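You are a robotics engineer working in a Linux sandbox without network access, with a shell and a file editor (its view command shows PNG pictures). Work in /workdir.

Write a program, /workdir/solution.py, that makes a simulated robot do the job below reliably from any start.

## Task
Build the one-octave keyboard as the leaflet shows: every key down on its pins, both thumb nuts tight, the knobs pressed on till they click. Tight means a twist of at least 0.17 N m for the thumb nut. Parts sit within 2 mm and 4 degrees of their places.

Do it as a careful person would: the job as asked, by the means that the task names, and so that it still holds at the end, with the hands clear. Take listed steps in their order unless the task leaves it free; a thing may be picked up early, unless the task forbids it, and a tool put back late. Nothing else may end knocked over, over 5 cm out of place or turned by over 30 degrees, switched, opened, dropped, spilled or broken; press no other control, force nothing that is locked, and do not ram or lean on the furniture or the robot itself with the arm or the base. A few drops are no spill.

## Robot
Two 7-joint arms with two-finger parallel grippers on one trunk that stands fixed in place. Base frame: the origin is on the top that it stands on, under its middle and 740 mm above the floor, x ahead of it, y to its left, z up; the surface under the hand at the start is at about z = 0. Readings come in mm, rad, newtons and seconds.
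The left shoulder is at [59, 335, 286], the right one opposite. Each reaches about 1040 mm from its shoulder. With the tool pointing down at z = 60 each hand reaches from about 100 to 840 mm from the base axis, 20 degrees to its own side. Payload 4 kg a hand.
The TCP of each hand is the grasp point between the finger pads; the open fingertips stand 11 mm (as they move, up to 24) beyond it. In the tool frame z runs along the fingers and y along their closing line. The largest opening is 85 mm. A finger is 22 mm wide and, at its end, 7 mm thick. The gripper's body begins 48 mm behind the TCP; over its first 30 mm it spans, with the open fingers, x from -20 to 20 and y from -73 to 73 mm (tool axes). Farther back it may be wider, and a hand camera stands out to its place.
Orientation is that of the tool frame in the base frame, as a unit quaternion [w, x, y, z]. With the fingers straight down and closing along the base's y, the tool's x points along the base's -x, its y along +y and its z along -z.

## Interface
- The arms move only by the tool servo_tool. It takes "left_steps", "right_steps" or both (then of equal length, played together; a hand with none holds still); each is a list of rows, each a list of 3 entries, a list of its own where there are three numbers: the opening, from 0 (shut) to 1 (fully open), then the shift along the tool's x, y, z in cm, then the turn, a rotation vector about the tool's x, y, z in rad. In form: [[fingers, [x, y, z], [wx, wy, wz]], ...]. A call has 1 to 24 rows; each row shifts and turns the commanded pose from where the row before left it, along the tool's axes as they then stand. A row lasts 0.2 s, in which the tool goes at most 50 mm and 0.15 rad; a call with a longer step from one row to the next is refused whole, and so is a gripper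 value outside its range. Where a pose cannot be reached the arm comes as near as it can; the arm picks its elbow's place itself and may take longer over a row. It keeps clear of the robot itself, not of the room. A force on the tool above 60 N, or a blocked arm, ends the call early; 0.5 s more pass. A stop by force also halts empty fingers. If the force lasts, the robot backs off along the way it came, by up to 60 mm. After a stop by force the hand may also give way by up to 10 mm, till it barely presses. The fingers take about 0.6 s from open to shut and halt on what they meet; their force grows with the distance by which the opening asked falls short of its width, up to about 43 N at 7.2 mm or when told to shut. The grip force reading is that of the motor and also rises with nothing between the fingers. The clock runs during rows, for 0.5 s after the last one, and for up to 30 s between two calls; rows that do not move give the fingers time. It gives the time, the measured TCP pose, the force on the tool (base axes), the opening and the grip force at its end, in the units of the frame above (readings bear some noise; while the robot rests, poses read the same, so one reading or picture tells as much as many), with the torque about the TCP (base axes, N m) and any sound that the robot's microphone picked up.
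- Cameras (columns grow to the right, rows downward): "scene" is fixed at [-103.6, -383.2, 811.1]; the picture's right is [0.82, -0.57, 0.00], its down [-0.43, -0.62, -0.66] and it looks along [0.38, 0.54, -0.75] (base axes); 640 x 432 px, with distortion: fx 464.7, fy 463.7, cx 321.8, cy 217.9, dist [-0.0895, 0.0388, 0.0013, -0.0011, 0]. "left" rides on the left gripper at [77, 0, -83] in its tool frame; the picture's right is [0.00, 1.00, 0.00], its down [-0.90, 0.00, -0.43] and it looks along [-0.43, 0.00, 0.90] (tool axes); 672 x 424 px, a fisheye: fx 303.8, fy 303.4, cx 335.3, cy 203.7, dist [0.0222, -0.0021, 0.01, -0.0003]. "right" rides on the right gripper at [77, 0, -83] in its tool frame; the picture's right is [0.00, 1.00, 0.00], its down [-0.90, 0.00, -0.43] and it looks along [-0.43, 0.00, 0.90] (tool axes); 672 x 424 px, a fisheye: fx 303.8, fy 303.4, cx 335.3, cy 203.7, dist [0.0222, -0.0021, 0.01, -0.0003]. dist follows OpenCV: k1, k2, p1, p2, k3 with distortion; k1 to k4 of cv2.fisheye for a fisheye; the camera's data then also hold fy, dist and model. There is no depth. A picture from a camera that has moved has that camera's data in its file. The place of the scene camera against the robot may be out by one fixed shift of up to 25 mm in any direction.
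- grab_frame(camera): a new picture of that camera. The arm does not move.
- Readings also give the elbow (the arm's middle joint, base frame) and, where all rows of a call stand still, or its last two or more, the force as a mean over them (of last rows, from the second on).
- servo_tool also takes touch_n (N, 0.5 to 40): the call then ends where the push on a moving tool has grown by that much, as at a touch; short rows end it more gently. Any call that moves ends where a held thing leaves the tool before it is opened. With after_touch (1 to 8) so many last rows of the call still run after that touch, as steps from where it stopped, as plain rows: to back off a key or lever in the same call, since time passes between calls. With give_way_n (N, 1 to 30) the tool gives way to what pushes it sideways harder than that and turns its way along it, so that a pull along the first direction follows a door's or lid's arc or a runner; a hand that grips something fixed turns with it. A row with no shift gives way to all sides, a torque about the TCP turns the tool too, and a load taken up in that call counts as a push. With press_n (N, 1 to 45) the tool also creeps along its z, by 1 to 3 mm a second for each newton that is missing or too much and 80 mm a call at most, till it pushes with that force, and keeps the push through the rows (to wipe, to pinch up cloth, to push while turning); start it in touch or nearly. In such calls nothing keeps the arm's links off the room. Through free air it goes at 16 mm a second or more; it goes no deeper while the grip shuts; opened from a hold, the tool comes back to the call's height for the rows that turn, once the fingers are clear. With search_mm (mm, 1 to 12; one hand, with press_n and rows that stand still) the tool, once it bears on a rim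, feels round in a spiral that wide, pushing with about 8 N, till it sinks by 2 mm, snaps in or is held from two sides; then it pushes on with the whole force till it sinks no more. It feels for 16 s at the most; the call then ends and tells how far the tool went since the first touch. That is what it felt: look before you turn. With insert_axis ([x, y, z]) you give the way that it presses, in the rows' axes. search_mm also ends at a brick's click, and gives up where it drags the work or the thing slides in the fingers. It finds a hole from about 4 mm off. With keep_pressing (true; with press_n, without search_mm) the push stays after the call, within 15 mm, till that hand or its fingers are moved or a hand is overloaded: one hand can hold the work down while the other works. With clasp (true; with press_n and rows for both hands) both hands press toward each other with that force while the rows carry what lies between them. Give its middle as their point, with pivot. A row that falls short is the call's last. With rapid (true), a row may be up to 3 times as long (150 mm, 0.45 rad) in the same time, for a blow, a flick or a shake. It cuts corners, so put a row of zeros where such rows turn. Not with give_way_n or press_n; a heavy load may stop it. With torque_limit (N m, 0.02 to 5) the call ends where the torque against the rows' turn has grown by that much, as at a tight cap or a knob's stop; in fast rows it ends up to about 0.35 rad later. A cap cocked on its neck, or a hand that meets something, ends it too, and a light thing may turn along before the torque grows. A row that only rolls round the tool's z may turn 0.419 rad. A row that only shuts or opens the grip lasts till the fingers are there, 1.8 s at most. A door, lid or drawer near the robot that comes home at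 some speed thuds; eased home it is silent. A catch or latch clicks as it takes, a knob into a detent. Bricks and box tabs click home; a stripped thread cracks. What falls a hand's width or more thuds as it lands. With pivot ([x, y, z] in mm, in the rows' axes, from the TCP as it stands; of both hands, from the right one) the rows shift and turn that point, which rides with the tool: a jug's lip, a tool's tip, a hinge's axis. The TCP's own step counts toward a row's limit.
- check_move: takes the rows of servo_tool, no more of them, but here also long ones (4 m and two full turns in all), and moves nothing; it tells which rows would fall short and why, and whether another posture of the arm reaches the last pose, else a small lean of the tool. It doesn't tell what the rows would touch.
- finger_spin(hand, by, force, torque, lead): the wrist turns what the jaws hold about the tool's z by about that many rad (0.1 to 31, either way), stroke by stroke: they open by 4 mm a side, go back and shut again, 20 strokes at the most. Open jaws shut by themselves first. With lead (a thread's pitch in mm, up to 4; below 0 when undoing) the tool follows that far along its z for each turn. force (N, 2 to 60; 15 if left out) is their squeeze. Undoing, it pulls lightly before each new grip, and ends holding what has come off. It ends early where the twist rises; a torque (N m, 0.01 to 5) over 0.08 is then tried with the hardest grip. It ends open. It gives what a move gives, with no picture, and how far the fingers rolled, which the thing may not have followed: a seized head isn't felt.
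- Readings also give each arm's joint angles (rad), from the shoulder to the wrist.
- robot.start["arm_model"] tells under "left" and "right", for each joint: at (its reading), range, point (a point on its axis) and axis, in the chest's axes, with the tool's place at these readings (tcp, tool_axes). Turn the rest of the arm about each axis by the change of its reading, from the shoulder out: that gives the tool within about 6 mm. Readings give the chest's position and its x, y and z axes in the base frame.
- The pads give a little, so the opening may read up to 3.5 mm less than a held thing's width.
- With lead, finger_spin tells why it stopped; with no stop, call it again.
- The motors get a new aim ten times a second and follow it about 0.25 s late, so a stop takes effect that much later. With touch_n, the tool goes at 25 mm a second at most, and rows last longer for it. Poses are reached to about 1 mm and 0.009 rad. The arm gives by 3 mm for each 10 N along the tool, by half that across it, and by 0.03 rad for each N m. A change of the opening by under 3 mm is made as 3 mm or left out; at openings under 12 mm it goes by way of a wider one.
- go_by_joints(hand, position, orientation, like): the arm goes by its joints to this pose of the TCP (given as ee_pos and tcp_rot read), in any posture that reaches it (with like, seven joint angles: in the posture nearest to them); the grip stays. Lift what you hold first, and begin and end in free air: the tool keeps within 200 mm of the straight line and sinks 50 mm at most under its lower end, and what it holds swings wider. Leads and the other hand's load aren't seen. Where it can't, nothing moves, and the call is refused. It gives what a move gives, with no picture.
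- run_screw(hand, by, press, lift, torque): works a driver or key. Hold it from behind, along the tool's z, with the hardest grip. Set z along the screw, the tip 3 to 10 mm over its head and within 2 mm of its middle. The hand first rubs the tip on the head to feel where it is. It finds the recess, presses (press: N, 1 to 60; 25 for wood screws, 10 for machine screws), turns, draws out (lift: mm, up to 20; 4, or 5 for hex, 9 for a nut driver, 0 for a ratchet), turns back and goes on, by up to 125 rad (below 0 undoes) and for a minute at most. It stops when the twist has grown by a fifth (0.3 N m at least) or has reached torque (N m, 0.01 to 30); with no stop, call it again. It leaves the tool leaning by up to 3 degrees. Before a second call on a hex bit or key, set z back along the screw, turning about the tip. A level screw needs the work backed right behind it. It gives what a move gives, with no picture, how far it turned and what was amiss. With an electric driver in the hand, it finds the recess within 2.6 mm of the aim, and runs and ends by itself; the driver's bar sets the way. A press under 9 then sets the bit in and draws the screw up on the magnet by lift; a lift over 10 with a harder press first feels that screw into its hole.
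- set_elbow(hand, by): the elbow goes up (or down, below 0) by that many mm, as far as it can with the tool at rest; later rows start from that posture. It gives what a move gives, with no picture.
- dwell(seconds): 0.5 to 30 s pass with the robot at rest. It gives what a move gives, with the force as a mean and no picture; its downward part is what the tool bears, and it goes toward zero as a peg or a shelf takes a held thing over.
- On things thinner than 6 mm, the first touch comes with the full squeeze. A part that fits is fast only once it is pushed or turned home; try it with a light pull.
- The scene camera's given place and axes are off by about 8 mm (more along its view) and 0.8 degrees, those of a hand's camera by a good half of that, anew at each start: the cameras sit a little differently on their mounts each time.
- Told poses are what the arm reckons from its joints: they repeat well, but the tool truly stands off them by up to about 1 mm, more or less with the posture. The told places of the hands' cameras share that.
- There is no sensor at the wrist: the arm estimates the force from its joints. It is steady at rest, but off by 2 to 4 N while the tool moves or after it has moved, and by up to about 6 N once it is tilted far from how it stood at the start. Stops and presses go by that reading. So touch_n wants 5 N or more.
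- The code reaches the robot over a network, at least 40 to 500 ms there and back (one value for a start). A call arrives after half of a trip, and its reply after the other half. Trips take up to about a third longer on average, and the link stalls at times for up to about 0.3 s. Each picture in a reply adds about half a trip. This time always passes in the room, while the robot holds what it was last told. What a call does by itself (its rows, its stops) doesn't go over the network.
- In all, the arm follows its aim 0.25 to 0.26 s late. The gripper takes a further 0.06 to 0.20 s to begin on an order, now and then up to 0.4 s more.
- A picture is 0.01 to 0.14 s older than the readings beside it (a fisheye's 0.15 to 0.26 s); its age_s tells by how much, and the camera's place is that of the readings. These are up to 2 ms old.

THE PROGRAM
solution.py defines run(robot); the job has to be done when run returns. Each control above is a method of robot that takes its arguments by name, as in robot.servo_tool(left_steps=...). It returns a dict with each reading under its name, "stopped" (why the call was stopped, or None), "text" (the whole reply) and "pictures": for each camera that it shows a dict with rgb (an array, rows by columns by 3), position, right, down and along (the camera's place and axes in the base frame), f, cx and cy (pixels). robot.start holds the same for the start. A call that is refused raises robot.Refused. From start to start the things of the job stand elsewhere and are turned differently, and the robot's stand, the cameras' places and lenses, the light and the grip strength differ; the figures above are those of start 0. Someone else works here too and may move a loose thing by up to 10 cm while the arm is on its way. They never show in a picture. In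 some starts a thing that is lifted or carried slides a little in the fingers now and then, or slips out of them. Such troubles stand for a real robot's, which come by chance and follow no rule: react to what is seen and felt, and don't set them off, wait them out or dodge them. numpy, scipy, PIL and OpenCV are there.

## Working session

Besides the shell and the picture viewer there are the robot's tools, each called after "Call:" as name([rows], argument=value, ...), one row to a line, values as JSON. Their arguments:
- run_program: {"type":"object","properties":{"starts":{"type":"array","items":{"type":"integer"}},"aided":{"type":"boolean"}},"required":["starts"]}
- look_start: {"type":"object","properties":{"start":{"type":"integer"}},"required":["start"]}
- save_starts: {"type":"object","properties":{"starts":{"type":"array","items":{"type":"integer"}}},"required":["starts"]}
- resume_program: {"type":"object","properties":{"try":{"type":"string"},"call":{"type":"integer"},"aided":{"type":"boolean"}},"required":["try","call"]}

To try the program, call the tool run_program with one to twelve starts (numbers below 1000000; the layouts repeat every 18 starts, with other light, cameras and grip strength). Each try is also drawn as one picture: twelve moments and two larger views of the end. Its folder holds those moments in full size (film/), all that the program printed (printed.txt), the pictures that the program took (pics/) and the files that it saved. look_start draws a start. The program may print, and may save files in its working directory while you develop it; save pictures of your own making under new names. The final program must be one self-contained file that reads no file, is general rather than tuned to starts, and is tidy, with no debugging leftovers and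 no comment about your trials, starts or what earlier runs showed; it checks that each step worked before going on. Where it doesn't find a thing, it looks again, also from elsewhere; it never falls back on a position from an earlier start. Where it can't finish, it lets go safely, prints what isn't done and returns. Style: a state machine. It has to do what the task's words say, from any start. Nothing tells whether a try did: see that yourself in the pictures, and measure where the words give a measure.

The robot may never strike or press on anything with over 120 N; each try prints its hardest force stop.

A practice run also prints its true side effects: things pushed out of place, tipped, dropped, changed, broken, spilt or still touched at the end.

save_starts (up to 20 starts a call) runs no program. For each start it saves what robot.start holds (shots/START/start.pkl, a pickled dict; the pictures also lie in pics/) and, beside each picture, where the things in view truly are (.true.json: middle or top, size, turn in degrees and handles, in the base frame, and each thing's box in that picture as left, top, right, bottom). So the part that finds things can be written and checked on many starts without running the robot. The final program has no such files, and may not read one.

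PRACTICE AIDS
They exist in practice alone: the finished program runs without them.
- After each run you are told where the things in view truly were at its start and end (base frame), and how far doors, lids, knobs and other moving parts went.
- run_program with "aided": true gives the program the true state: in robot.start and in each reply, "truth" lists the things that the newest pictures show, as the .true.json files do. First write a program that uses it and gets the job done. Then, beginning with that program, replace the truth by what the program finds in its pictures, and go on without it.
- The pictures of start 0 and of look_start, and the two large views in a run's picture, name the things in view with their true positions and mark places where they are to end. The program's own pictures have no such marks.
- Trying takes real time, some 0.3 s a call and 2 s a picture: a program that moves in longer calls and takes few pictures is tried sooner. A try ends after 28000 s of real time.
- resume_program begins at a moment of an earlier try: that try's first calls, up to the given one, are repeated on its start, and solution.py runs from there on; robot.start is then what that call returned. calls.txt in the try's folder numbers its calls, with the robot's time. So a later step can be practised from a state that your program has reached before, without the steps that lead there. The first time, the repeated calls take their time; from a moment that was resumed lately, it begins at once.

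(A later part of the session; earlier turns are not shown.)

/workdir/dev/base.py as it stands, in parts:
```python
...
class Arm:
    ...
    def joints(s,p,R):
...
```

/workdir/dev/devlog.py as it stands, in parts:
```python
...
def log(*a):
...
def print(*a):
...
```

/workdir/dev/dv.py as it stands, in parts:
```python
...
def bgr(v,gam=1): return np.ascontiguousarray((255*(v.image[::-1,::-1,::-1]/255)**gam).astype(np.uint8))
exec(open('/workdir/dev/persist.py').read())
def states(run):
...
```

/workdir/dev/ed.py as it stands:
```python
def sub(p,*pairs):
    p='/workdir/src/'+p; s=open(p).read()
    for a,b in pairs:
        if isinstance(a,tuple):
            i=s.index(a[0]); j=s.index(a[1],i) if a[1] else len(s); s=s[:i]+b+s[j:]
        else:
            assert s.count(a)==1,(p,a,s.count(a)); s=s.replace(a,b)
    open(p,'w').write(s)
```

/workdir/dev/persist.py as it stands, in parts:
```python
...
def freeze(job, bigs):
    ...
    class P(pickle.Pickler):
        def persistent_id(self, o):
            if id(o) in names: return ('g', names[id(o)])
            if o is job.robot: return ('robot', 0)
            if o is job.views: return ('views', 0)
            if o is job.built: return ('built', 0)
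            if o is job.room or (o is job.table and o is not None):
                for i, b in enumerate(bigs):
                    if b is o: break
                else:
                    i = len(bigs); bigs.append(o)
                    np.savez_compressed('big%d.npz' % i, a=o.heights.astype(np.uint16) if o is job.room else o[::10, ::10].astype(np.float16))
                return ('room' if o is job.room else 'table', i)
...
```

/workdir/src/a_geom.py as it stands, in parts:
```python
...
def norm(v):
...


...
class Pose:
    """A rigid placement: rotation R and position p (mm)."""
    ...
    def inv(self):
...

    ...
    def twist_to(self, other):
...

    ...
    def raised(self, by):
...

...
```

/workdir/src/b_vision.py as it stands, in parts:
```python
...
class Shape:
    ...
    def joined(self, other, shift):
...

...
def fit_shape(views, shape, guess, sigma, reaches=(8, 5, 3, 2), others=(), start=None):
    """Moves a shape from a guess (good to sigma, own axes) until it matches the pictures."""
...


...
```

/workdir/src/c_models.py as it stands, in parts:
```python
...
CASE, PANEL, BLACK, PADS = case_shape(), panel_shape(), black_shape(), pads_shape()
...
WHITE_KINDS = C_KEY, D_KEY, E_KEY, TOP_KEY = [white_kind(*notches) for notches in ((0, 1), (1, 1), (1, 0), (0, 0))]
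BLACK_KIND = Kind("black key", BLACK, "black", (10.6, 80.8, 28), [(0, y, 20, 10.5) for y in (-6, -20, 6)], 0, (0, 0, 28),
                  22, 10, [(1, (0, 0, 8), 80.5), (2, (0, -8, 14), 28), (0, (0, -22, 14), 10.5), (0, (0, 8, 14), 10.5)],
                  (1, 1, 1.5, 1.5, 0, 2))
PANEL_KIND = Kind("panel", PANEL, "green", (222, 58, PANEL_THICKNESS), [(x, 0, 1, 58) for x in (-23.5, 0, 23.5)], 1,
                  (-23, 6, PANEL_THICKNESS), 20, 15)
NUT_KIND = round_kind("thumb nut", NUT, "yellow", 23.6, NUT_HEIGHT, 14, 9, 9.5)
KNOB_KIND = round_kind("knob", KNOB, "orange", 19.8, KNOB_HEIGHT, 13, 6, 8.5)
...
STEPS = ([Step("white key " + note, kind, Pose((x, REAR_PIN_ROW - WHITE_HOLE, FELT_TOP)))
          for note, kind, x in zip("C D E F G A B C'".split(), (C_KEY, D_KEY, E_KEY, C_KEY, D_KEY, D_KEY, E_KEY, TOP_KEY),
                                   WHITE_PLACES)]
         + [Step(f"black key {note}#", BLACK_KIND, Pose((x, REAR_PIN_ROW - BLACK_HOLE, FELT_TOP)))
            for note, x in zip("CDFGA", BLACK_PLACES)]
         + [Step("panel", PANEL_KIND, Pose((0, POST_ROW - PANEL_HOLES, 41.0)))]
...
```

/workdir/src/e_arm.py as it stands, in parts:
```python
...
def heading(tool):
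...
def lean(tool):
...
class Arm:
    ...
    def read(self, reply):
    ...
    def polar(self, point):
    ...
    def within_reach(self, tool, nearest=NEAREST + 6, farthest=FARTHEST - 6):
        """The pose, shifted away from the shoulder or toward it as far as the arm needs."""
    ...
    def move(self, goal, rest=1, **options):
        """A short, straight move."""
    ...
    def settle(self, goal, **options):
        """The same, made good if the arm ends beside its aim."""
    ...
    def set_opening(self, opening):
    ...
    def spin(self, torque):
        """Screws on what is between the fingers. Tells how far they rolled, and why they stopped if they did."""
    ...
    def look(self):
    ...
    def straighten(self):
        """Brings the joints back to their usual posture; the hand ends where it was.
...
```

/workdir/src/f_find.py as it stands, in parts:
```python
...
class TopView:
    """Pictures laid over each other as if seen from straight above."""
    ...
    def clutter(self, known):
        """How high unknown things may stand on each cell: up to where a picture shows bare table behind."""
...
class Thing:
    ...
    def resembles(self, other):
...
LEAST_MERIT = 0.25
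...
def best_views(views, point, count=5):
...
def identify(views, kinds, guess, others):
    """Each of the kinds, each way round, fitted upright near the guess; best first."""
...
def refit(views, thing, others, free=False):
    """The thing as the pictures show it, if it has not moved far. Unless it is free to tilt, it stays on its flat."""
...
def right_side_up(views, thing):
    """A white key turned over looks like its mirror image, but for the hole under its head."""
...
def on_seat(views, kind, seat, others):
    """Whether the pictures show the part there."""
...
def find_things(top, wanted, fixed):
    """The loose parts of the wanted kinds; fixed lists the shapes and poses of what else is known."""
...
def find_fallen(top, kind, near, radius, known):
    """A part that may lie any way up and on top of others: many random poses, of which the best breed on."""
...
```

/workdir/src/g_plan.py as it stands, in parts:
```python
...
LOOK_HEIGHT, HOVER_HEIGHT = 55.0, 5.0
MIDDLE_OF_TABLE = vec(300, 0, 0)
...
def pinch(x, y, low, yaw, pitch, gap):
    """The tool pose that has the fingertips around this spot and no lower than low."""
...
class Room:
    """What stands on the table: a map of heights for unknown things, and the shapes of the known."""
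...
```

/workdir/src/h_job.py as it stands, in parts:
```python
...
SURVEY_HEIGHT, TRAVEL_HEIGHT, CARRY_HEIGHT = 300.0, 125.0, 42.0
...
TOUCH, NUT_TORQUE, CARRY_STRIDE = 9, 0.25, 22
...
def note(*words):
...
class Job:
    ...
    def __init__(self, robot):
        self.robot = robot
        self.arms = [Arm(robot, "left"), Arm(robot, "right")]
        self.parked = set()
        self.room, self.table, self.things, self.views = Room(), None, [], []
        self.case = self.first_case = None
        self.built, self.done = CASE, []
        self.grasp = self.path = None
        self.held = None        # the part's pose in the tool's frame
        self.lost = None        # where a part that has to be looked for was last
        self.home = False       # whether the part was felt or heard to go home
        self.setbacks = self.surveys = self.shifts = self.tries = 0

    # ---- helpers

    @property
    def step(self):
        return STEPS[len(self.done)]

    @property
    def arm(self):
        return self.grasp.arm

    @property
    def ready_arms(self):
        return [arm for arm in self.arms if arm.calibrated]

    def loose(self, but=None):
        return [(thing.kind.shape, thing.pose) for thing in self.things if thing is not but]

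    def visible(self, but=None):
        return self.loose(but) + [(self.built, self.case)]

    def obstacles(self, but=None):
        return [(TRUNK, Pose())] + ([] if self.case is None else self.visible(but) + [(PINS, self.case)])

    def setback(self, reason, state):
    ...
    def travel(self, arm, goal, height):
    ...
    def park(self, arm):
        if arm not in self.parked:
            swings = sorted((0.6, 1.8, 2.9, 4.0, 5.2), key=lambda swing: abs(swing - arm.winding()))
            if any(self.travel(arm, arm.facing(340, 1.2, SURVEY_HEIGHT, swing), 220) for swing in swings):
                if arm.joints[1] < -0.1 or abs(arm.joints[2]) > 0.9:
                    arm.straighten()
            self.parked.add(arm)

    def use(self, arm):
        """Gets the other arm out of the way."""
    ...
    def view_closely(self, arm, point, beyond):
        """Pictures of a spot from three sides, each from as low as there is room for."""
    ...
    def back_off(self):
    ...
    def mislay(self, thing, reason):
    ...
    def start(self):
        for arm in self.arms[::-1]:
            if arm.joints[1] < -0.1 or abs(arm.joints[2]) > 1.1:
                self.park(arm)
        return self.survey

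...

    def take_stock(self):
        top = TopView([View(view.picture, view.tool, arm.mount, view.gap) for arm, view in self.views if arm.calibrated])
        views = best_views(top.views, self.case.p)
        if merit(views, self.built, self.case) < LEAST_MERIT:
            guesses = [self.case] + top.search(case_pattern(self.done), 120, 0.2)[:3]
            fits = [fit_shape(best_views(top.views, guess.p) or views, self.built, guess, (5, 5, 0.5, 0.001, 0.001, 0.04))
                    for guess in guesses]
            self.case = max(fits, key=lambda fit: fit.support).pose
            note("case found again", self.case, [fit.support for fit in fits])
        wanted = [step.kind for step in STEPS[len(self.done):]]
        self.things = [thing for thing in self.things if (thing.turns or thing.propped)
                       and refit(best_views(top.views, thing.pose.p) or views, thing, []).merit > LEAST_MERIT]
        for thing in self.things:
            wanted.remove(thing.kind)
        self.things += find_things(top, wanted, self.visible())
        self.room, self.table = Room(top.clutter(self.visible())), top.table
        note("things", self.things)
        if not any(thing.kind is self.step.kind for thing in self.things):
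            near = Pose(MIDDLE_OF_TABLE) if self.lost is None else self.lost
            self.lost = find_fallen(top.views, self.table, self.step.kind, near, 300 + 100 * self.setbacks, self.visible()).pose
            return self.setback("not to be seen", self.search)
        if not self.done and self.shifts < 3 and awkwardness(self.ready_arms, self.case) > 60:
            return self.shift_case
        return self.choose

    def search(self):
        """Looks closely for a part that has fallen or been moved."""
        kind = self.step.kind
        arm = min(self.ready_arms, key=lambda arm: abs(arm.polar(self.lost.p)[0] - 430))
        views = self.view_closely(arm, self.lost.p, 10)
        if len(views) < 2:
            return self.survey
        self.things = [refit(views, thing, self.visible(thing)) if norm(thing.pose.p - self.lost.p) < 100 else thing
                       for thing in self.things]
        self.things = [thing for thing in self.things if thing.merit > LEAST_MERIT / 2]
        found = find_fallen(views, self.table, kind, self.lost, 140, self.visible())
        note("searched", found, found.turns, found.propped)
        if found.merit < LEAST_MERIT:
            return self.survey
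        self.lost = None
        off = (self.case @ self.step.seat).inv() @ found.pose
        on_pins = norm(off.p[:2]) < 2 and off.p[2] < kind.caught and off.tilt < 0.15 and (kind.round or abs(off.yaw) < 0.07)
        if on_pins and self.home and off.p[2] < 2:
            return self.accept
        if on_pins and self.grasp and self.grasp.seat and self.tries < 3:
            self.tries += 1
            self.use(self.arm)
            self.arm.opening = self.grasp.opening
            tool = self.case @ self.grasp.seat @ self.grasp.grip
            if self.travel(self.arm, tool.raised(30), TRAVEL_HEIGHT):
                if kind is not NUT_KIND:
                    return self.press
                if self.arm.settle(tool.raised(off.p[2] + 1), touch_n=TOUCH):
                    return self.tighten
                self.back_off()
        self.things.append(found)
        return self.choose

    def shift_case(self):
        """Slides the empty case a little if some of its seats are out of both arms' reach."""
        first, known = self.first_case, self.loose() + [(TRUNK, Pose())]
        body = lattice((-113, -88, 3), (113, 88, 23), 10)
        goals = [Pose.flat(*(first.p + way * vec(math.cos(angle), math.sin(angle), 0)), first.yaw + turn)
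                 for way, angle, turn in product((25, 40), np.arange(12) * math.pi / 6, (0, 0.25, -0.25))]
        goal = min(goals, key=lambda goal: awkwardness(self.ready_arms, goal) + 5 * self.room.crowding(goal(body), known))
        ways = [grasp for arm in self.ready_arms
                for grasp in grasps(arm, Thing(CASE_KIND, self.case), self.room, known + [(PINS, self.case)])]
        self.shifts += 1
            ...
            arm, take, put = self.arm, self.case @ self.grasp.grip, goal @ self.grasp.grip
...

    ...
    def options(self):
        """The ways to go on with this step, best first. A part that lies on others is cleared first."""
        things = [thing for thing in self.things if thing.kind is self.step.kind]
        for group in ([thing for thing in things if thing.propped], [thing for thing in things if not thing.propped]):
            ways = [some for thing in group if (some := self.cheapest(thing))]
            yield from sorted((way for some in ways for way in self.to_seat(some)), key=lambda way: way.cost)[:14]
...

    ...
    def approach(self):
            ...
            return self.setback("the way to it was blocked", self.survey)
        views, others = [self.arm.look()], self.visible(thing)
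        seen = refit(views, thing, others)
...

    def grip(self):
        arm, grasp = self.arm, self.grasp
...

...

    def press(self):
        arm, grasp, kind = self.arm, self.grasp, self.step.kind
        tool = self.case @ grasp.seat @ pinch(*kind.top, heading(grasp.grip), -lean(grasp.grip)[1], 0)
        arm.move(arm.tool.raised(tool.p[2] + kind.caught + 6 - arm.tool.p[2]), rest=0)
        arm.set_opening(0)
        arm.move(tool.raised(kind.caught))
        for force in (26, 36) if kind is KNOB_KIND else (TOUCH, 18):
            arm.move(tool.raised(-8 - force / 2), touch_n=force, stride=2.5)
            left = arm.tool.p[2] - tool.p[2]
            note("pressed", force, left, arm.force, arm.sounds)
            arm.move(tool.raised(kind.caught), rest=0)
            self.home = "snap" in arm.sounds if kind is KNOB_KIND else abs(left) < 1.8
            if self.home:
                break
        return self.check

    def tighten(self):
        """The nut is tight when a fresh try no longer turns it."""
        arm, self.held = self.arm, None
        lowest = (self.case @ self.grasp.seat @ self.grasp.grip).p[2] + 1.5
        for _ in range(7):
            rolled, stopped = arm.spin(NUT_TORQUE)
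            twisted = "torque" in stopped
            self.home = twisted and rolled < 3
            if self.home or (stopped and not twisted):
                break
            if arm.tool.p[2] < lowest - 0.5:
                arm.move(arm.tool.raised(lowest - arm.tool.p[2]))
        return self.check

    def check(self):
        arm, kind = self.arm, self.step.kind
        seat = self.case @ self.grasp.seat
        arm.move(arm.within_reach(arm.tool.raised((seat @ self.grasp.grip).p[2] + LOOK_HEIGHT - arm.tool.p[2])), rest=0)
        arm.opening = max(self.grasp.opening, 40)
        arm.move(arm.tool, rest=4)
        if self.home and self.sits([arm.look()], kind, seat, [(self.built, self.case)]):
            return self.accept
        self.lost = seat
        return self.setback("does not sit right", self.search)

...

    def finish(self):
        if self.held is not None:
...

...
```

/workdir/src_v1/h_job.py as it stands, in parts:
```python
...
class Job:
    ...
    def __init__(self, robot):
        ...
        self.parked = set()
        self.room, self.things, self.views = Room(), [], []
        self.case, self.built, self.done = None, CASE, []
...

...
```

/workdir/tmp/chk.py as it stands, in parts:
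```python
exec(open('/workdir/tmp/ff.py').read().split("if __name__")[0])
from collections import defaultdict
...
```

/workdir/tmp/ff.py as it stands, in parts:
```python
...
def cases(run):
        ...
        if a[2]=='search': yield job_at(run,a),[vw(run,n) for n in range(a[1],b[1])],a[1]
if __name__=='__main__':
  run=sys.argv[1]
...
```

```bash
cd /workdir && python - <<'EOF'
exec(open('dev/ed.py').read())
sub('h_job.py',
 ('''    def loose(self, but=None):''','''    @property
    def wanted(self):
        return [step.kind for step in STEPS[len(self.done):]]

    def candidates(self):
        """The things that may serve for this step. A white key of which there is one too many may be misread."""
        kinds = [thing.kind for thing in self.things]
        surplus = [thing for thing in self.things if kinds.count(thing.kind) > self.wanted.count(thing.kind)
                   and thing.kind in WHITE_KINDS and thing.merit < 1]
        if surplus and self.step.kind in WHITE_KINDS and self.step.kind not in kinds:
            min(surplus, key=lambda thing: thing.merit).kind = self.step.kind
        return [thing for thing in self.things if thing.kind is self.step.kind]

    def loose(self, but=None):'''),
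 ('''if arm.joints[1] < -0.1 or abs(arm.joints[2]) > 0.9:
                    arm.straighten()''','''if arm.flipped or arm.joints[1] < -0.1 or abs(arm.joints[2]) > 0.9:
                    arm.straighten()'''),
 ('''            if arm.joints[1] < -0.1 or abs(arm.joints[2]) > 1.1:''','''            if arm.flipped or arm.joints[1] < -0.1 or abs(arm.joints[2]) > 1.1:'''),
 ('''        self.room, self.table, self.things, self.views = Room(), None, [], []''','''        self.room, self.things, self.views = Room(), [], []'''),
 (('    def take_stock(self):','        views = best_views(top.views, self.case.p)'),'''    def take_stock(self):
        for arm, view in self.views:
            view.camera = view.tool @ arm.mount
        top, self.views = TopView([view for arm, view in self.views if arm.calibrated]), []
'''),
 (('        wanted = [step.kind for step in STEPS[len(self.done):]]\n        self.things = [','        if not self.done and self.shifts'),'''        wanted, fallen, self.things = self.wanted, [thing for thing in self.things if thing.turns or thing.propped], []
        for thing in fallen:
            if thing.kind in wanted and refit(best_views(top.views, thing.pose.p) or views, thing, []).merit > LEAST_MERIT:
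                wanted.remove(thing.kind)
                self.things.append(thing)
        self.things += find_things(top, wanted, self.visible())
        self.room = Room(top.clutter(self.visible()))
        note("things", self.things)
        if not self.candidates():
            near = self.lost or Pose(MIDDLE_OF_TABLE)
            self.lost = find_fallen(top, self.step.kind, near, 300 + 100 * self.setbacks, self.visible()).pose
            return self.setback("not to be seen", self.search)
'''),
 (('    def search(self):','    def shift_case'),'''    def search(self):
        """Looks closely for a part that has fallen or been moved."""
        kind, seat = self.step.kind, self.case @ self.step.seat
        arm = min(self.ready_arms, key=lambda arm: abs(arm.polar(self.lost.p)[0] - 430) + 100 * (arm in self.parked))
        views = self.view_closely(arm, self.lost.p, 10)
        if len(views) < 2:
            return self.survey
        if self.home and on_seat(views, kind, seat, [(self.built, self.case)]):
            return self.accept
        self.things = [refit(views, thing, self.visible(thing)) if norm(thing.pose.p - self.lost.p) < 100 else thing
                       for thing in self.things]
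        self.things = [thing for thing in self.things if thing.merit > LEAST_MERIT / 2]
        found = find_fallen(TopView(views), kind, self.lost, 140, self.visible())
        note("searched", found, found.turns, found.propped)
        if found.merit < LEAST_MERIT:
            return self.survey
        self.lost, self.home, off = None, False, seat.inv() @ found.pose
        if (norm(off(kind.middle)[:2]) < 2.5 and off.p[2] < kind.caught and off.tilt < 0.15
                and (kind.round or abs(off.yaw) < 0.07) and self.grasp and self.grasp.seat and self.retries < 3):
            self.retries += 1
            self.use(self.arm)
            self.arm.opening = self.grasp.opening
            tool = self.case @ self.grasp.seat @ self.grasp.grip
            if self.travel(self.arm, tool.raised(30), TRAVEL_HEIGHT):
                if kind is not NUT_KIND:
                    return self.press
                if self.arm.settle(tool.raised(off.p[2] + 1), touch_n=TOUCH):
                    return self.tighten
                self.back_off()
        self.things.append(found)
        return self.choose

'''),
 ('''        """The ways to go on with this step, best first. A part that lies on others is cleared first."""
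        things = [thing for thing in self.things if thing.kind is self.step.kind]
        for group in ([thing for thing in things if thing.propped], [thing for thing in things if not thing.propped]):
''','''        """The ways to go on with this step, best first. A part that has fallen is cleared first."""
        things = self.candidates()
        fallen = [thing for thing in things if thing.turns or thing.propped]
        for group in (fallen, [thing for thing in things if thing not in fallen]):
'''),
 ('''        if not any(thing.kind is self.step.kind for thing in self.things):
            return self.survey
        for grasp in self.options():''','''        if not self.candidates():
            return self.survey
        for arm in self.arms:
            if arm.flipped:
                self.park(arm)
        for grasp in self.options():'''),
 (('        views, others = [self.arm.look()], self.visible(thing)','    def grip(self):'),'''        if thing.propped:
            return self.grip
        views, others = [self.arm.look()], self.visible(thing)
        if thing.turns:
            seen = refit(views, thing, others)
        else:
            rivals = identify(views, WHITE_KINDS if thing.kind in WHITE_KINDS else [thing.kind], thing.pose, others)
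            seen = max(rivals, key=lambda rival: rival.merit + 0.1 * rival.resembles(thing))
        seen = right_side_up(views, seen)
        note("seen", seen, thing.pose.twist_to(seen.pose))
        if seen.merit < LEAST_MERIT:
            return self.mislay(thing, "no longer where it was")
        same = seen.resembles(thing)
        thing.kind, thing.pose, thing.merit = seen.kind, seen.pose, 1
        return self.grip if same else self.setback("not as it was seen before", self.choose)

'''),
 (('    def press(self):','    def finish(self):'),'''    def press(self):
        """Presses the part home with the shut fingers, which also feel how high it stands."""
        arm, kind, seat = self.arm, self.step.kind, self.case @ self.grasp.seat
        tool = seat @ pinch(*kind.top, heading(seat.inv() @ arm.tool), -lean(self.grasp.grip)[1], 0)
        arm.move(arm.tool.raised(tool.p[2] + kind.caught + 6 - arm.tool.p[2]), rest=0)
        arm.set_opening(0)
        arm.move(tool.raised(kind.caught))
        for force in (26, 36) if kind is KNOB_KIND else (TOUCH, 18):
            arm.move(tool.raised(-8 - force / 2), touch_n=force, stride=2.5)
            left = arm.tool.p[2] - tool.p[2]
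            note("pressed", force, left, arm.force, arm.sounds)
            arm.move(tool.raised(kind.caught), rest=0)
            self.home = -3 < left < 1.8 and (kind is not KNOB_KIND or "snap" in arm.sounds or (force > 30 and left < 1))
            if self.home:
                break
        return self.check

    def tighten(self):
        """The nut is tight when a fresh try no longer turns it."""
        arm, self.held = self.arm, None
        lowest = (self.case @ self.grasp.seat @ self.grasp.grip).p[2] + 1.5
        for _ in range(7):
            rolled, stopped = arm.spin(NUT_TORQUE)
            if "torque" in stopped and rolled < 3:
                return self.press
            if stopped and "torque" not in stopped:
                break
            if arm.tool.p[2] < lowest - 0.5:
                arm.move(arm.tool.raised(lowest - arm.tool.p[2]))
        return self.check

    def check(self):
        arm, seat = self.arm, self.case @ self.grasp.seat
        arm.move(arm.within_reach(arm.tool.raised((seat @ self.grasp.grip).p[2] + LOOK_HEIGHT - arm.tool.p[2])), rest=0)
        arm.opening = max(self.grasp.opening, 40)
        arm.move(arm.tool, rest=4)
        if self.home and on_seat([arm.look()], self.step.kind, seat, [(self.built, self.case)]):
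            return self.accept
        self.lost = seat
        return self.setback("does not sit right", self.search)

    def accept(self):
        self.built = self.built.joined(self.step.kind.shape, self.step.seat.p)
        self.done.append(self.step)
        self.grasp, self.lost, self.home, self.setbacks, self.retries = None, None, False, 0, 0
        return self.choose if len(self.done) < len(STEPS) else self.inspect

    def inspect(self):
        arm = min(self.ready_arms, key=lambda arm: abs(arm.polar(self.case.p)[0] - 430) + 200 * (arm in self.parked))
        views = self.view_closely(arm, self.case.p, 37)
        if views:
            case = fit_shape(views, self.built, self.case, (2, 2, 1, 0.002, 0.002, 0.01), (5, 3, 2, 2)).pose
            parts = {step: (step.kind.shape, case @ step.seat) for step in STEPS}
            for step in STEPS:
                others = [(CASE, case)] + [part for other, part in parts.items() if other is not step]
                if not on_seat(views, step.kind, case @ step.seat, others):
                    print(f"{step.name}: not clearly seen on its seat at the end")
        return self.finish

'''),
 ('self.setbacks = self.surveys = self.shifts = self.tries = 0','self.setbacks = self.surveys = self.shifts = self.tries = self.retries = 0'))
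s=open('dev/persist.py').read()
s=s.replace("if o is job.room or (o is job.table and o is not None):","if o is job.room:")
open('dev/persist.py','w').write(s)
EOF
cat > tmp/ff2.py <<'EOF'
import resource
exec(open('/workdir/tmp/ff.py').read().split("if __name__")[0])
for run in sys.argv[1:]:
    L=[l for l in open('/workdir/runs/%s/log.txt'%run) if '>> searched' in l]
    for (job,V,n),l in zip(cases(run),L):
        if len(V)<2: continue
        name=l.split('<')[1].split(' [')[0]
        kind={'white key0':C_KEY,'white key1':D_KEY,'white key2':E_KEY,'white key3':TOP_KEY,'black key':BLACK_KIND,'panel':PANEL_KIND,'knob':KNOB_KIND,'thumb nut':NUT_KIND}[name]
        t0=time.time(); f=find_fallen(TopView(V),kind,job.lost,140,job.visible())
        print(run[4:],n,WHITE_KINDS.index(f.kind) if f.kind in WHITE_KINDS else '',f.pose.p.round(1),f.pose.R[2].round(2),round(f.merit,2),f.turns,f.propped,'|',' '.join(l.split('<')[1].split()),'%.0fs %dM'%(time.time()-t0,resource.getrusage(resource.RUSAGE_SELF).ru_maxrss//1024),flush=True)
EOF
(python tmp/ff2.py 013_start0 013_start1 013_start3 013_start6 013_start11 > tmp/o1.txt 2>&1 &  python tmp/ff2.py 013_start7 013_start8 > tmp/o2.txt 2>&1; wait); cat tmp/o1.txt tmp/o2.txt
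```

```text
start0 17 0 [ 286.5 -230.     1.5] [0. 0. 1.] 0.66 0 False | white key0 [ 286.47 -229.63 1.58] yaw -84.5 up [-0.02 0. 1. ] m0.72> 0 False 6s 168M
start0 20 0 [281.4 129.3  23.2] [0.09 0.2  0.98] 0.8 0 True | white key0 [281.42 129.29 23.21] yaw -64.5 up [0.09 0.2 0.98] m0.80> 0 True 7s 184M
start0 26 0 [312.6 161.2  17.5] [ 0.04 -0.    1.  ] 0.79 0 True | white key0 [312.61 161.24 17.47] yaw -90.4 up [ 0.04 -0. 1. ] m0.80> 0 True 7s 184M
start0 39 1 [ 313.3 -131.7   -0.1] [-0.  0.  1.] 0.55 0 False | white key1 [ 337.41 -194.97 16.99] yaw 179.2 up [-0.01 -0.01 -1. ] m0.63> 2 False 8s 184M
start0 43 1 [ 337.5 -193.     0.9] [-0.  0.  1.] 0.56 0 False | white key1 [ 337.48 -193. 0.91] yaw -86.4 up [-0. 0. 1.] m0.56> 0 False 10s 184M
start0 57 1 [ 337.5 -193.     0.6] [-0.  0.  1.] 0.54 0 False | white key1 [ 315.06 -120.98 16.73] yaw -92.5 up [-0.96 0.03 -0.28] m0.27> 2 True 10s 184M
start0 61 1 [ 313.1 -131.6    0.1] [0. 0. 1.] 0.58 0 False | white key1 [ 313.33 -128.93 0.63] yaw -94.5 up [-0.18 -0. 0.98] m0.38> 0 True 9s 184M
start0 65 1 [ 313.4 -168.4   -0.7] [-0.  0.  1.] 0.53 0 False | white key1 [ 337.72 -202.04 15.7 ] yaw -7.1 up [-0. 0. -1.] m0.56> 2 False 9s 184M
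start1 17 0 [383.  -27.6  47.1] [-0.96 -0.22  0.18] 0.63 2 True | white key0 [382.96 -27.63 47.04] yaw 139.0 up [-0.96 -0.22 0.18] m0.63> 2 True 9s 184M
start3 17 2 [ 322.3 -205.3    0.3] [0. 0. 1.] 0.54 0 False | white key0 [ 322.4 -205.16 17.12] yaw -34.7 up [ 0.01 -0. -1. ] m0.62> 2 False 10s 185M
start6 17 0 [ 345.9 -341.8    0.8] [-0. -0.  1.] 0.73 0 False | white key0 [ 345.88 -341.94 0.95] yaw -92.1 up [0.01 0. 1. ] m0.72> 0 False 11s 185M
start6 54  [443.8 220.2  -0. ] [-0.  0.  1.] 0.7 0 False | black key [443.83 220.12 -0.17] yaw -130.9 up [0.01 0.01 1. ] m0.70> 0 False 9s 185M
start11 39 3 [309.5 184.7   0.1] [-0.  0.  1.] 0.79 0 False | white key3 [309.45 184.54 0.03] yaw -92.5 up [0.01 0. 1. ] m0.81> 0 False 10s 186M
start11 51  [209.  -52.5  16.6] [0.09 0.01 1.  ] 0.57 0 True | black key [209.38 -52.48 16.68] yaw -0.9 up [0.1 0.01 0.99] m0.59> 0 True 8s 186M
start11 64  [278.8 -54.   40.3] [-0.04  0.   -1.  ] 0.43 2 True | black key [278.89 -53.92 40.41] yaw -170.8 up [ 0.06 -0. -1. ] m0.46> 2 True 8s 190M
start7 16 0 [171.5  -6.6  -0.6] [0. 0. 1.] 0.53 0 False | white key0 [171.32 -6.64 -0.57] yaw 178.3 up [0.01 0.01 1. ] m0.52> 0 False 8s 179M
start7 31 2 [ 299.1 -234.4    0.2] [0. 0. 1.] 0.62 0 False | white key0 [ 391.8 -155.38 9.73] yaw 133.1 up [-1. -0.06 0.06] m0.62> 2 False 9s 181M
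start7 51 1 [317.9 218.9  -0. ] [-0.  0.  1.] 0.8 0 False | white key1 [317.85 218.91 -0.05] yaw -96.8 up [-0. 0. 1.] m0.80> 0 False 9s 181M
start7 55 1 [369.7  91.5  46. ] [1.   0.01 0.03] 0.5 2 True | white key1 [369.66 91.45 46. ] yaw -105.6 up [1. 0.01 0.03] m0.50> 2 True 7s 185M
start7 65 1 [156.3 142.5  17.4] [-0.69  0.07  0.72] 0.22 0 True | white key1 [172.78 139.28 37.56] yaw -1.1 up [-0.71 0.47 0.51] m0.25> 2 True 7s 185M
start7 78 1 [324.4 284.3  -1.3] [-0. -0.  1.] 0.8 0 False | white key1 [308.71 370.89 -0.83] yaw -102.1 up [ 0.01 -0.01 1. ] m0.60> 0 False 10s 191M
start7 92 1 [324.2 284.1  -1. ] [ 0. -0.  1.] 0.83 0 False | white key1 [324.22 284.06 -1. ] yaw -86.4 up [ 0.01 -0. 1. ] m0.83> 0 False 11s 191M
start8 17 0 [ 333.4 -189.8    0.8] [0. 0. 1.] 0.67 0 False | white key0 [ 333.29 -189.91 1.2 ] yaw -105.7 up [0.02 0. 1. ] m0.70> 0 False 10s 191M
start8 23 0 [269.1  41.9  18.3] [0.04 0.   1.  ] 0.71 0 True | white key0 [269.09 41.91 18.28] yaw -93.7 up [0.04 0. 1. ] m0.71> 0 True 8s 191M
start8 36 1 [202.9 110.8   1.1] [-0.  0.  1.] 0.73 0 False | white key1 [202.81 110.69 1.01] yaw -89.1 up [ 0. -0. 1.] m0.73> 0 False 10s 191M
start8 40 1 [297.5  15.9  40.5] [ 0.98  0.21 -0.  ] 0.52 2 True | white key1 [297.49 15.91 40.49] yaw -92.8 up [ 0.98 0.21 -0. ] m0.52> 2 True 8s 191M
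start8 44 1 [297.4  15.9  40.2] [ 0.98  0.21 -0.01] 0.51 2 True | white key1 [297.43 15.92 40.24] yaw -92.9 up [ 0.98 0.21 -0.01] m0.51> 2 True 8s 191M
start8 48 1 [297.4  15.9  40.3] [ 0.98  0.2  -0.01] 0.51 2 True | white key1 [297.38 15.95 40.18] yaw -92.8 up [ 0.98 0.2 -0. ] m0.51> 2 True 8s 192M
start8 52 1 [297.4  15.9  40.4] [ 0.98  0.21 -0.  ] 0.5 2 True | white key1 [297.42 15.91 40.48] yaw -93.1 up [ 0.98 0.21 -0.01] m0.51> 2 True 8s 192M
start8 56 1 [297.5  15.8  40.7] [ 0.98  0.21 -0.01] 0.52 2 True | white key1 [297.51 15.84 40.75] yaw -93.0 up [ 0.98 0.21 -0.01] m0.52> 2 True 8s 192M
start8 60 1 [297.5  15.9  40.9] [ 0.98  0.21 -0.01] 0.5 2 True | white key1 [297.52 15.85 41.01] yaw -93.3 up [ 0.98 0.21 -0.01] m0.50> 2 True 8s 198M
start8 71  [200.1 106.6   6.5] [ 1. -0.  0.] 0.5 1 False | black key [200.16 106.76 5.65] yaw -86.9 up [1. 0. 0.05] m0.51> 1 False 8s 198M
start8 80  [412.3   1.3  15.9] [0.03 0.21 0.98] 0.78 0 True | panel [411.01 1.1 21.76] yaw -97.4 up [ 0.02 -0.21 -0.98] m0.76> 9 True 8s 198M
```

```bash
cd /workdir && ls && wc -l src/*.py
```

```text
dev
pics
runs
shots
solution.py
src
src_old1
src_v1
start0
tmp
tools_montage.py
   82 src/a_geom.py
  291 src/b_vision.py
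  202 src/c_models.py
   22 src/d_calib.py
  199 src/e_arm.py
  397 src/f_find.py
  226 src/g_plan.py
  534 src/h_job.py
 1953 total
```

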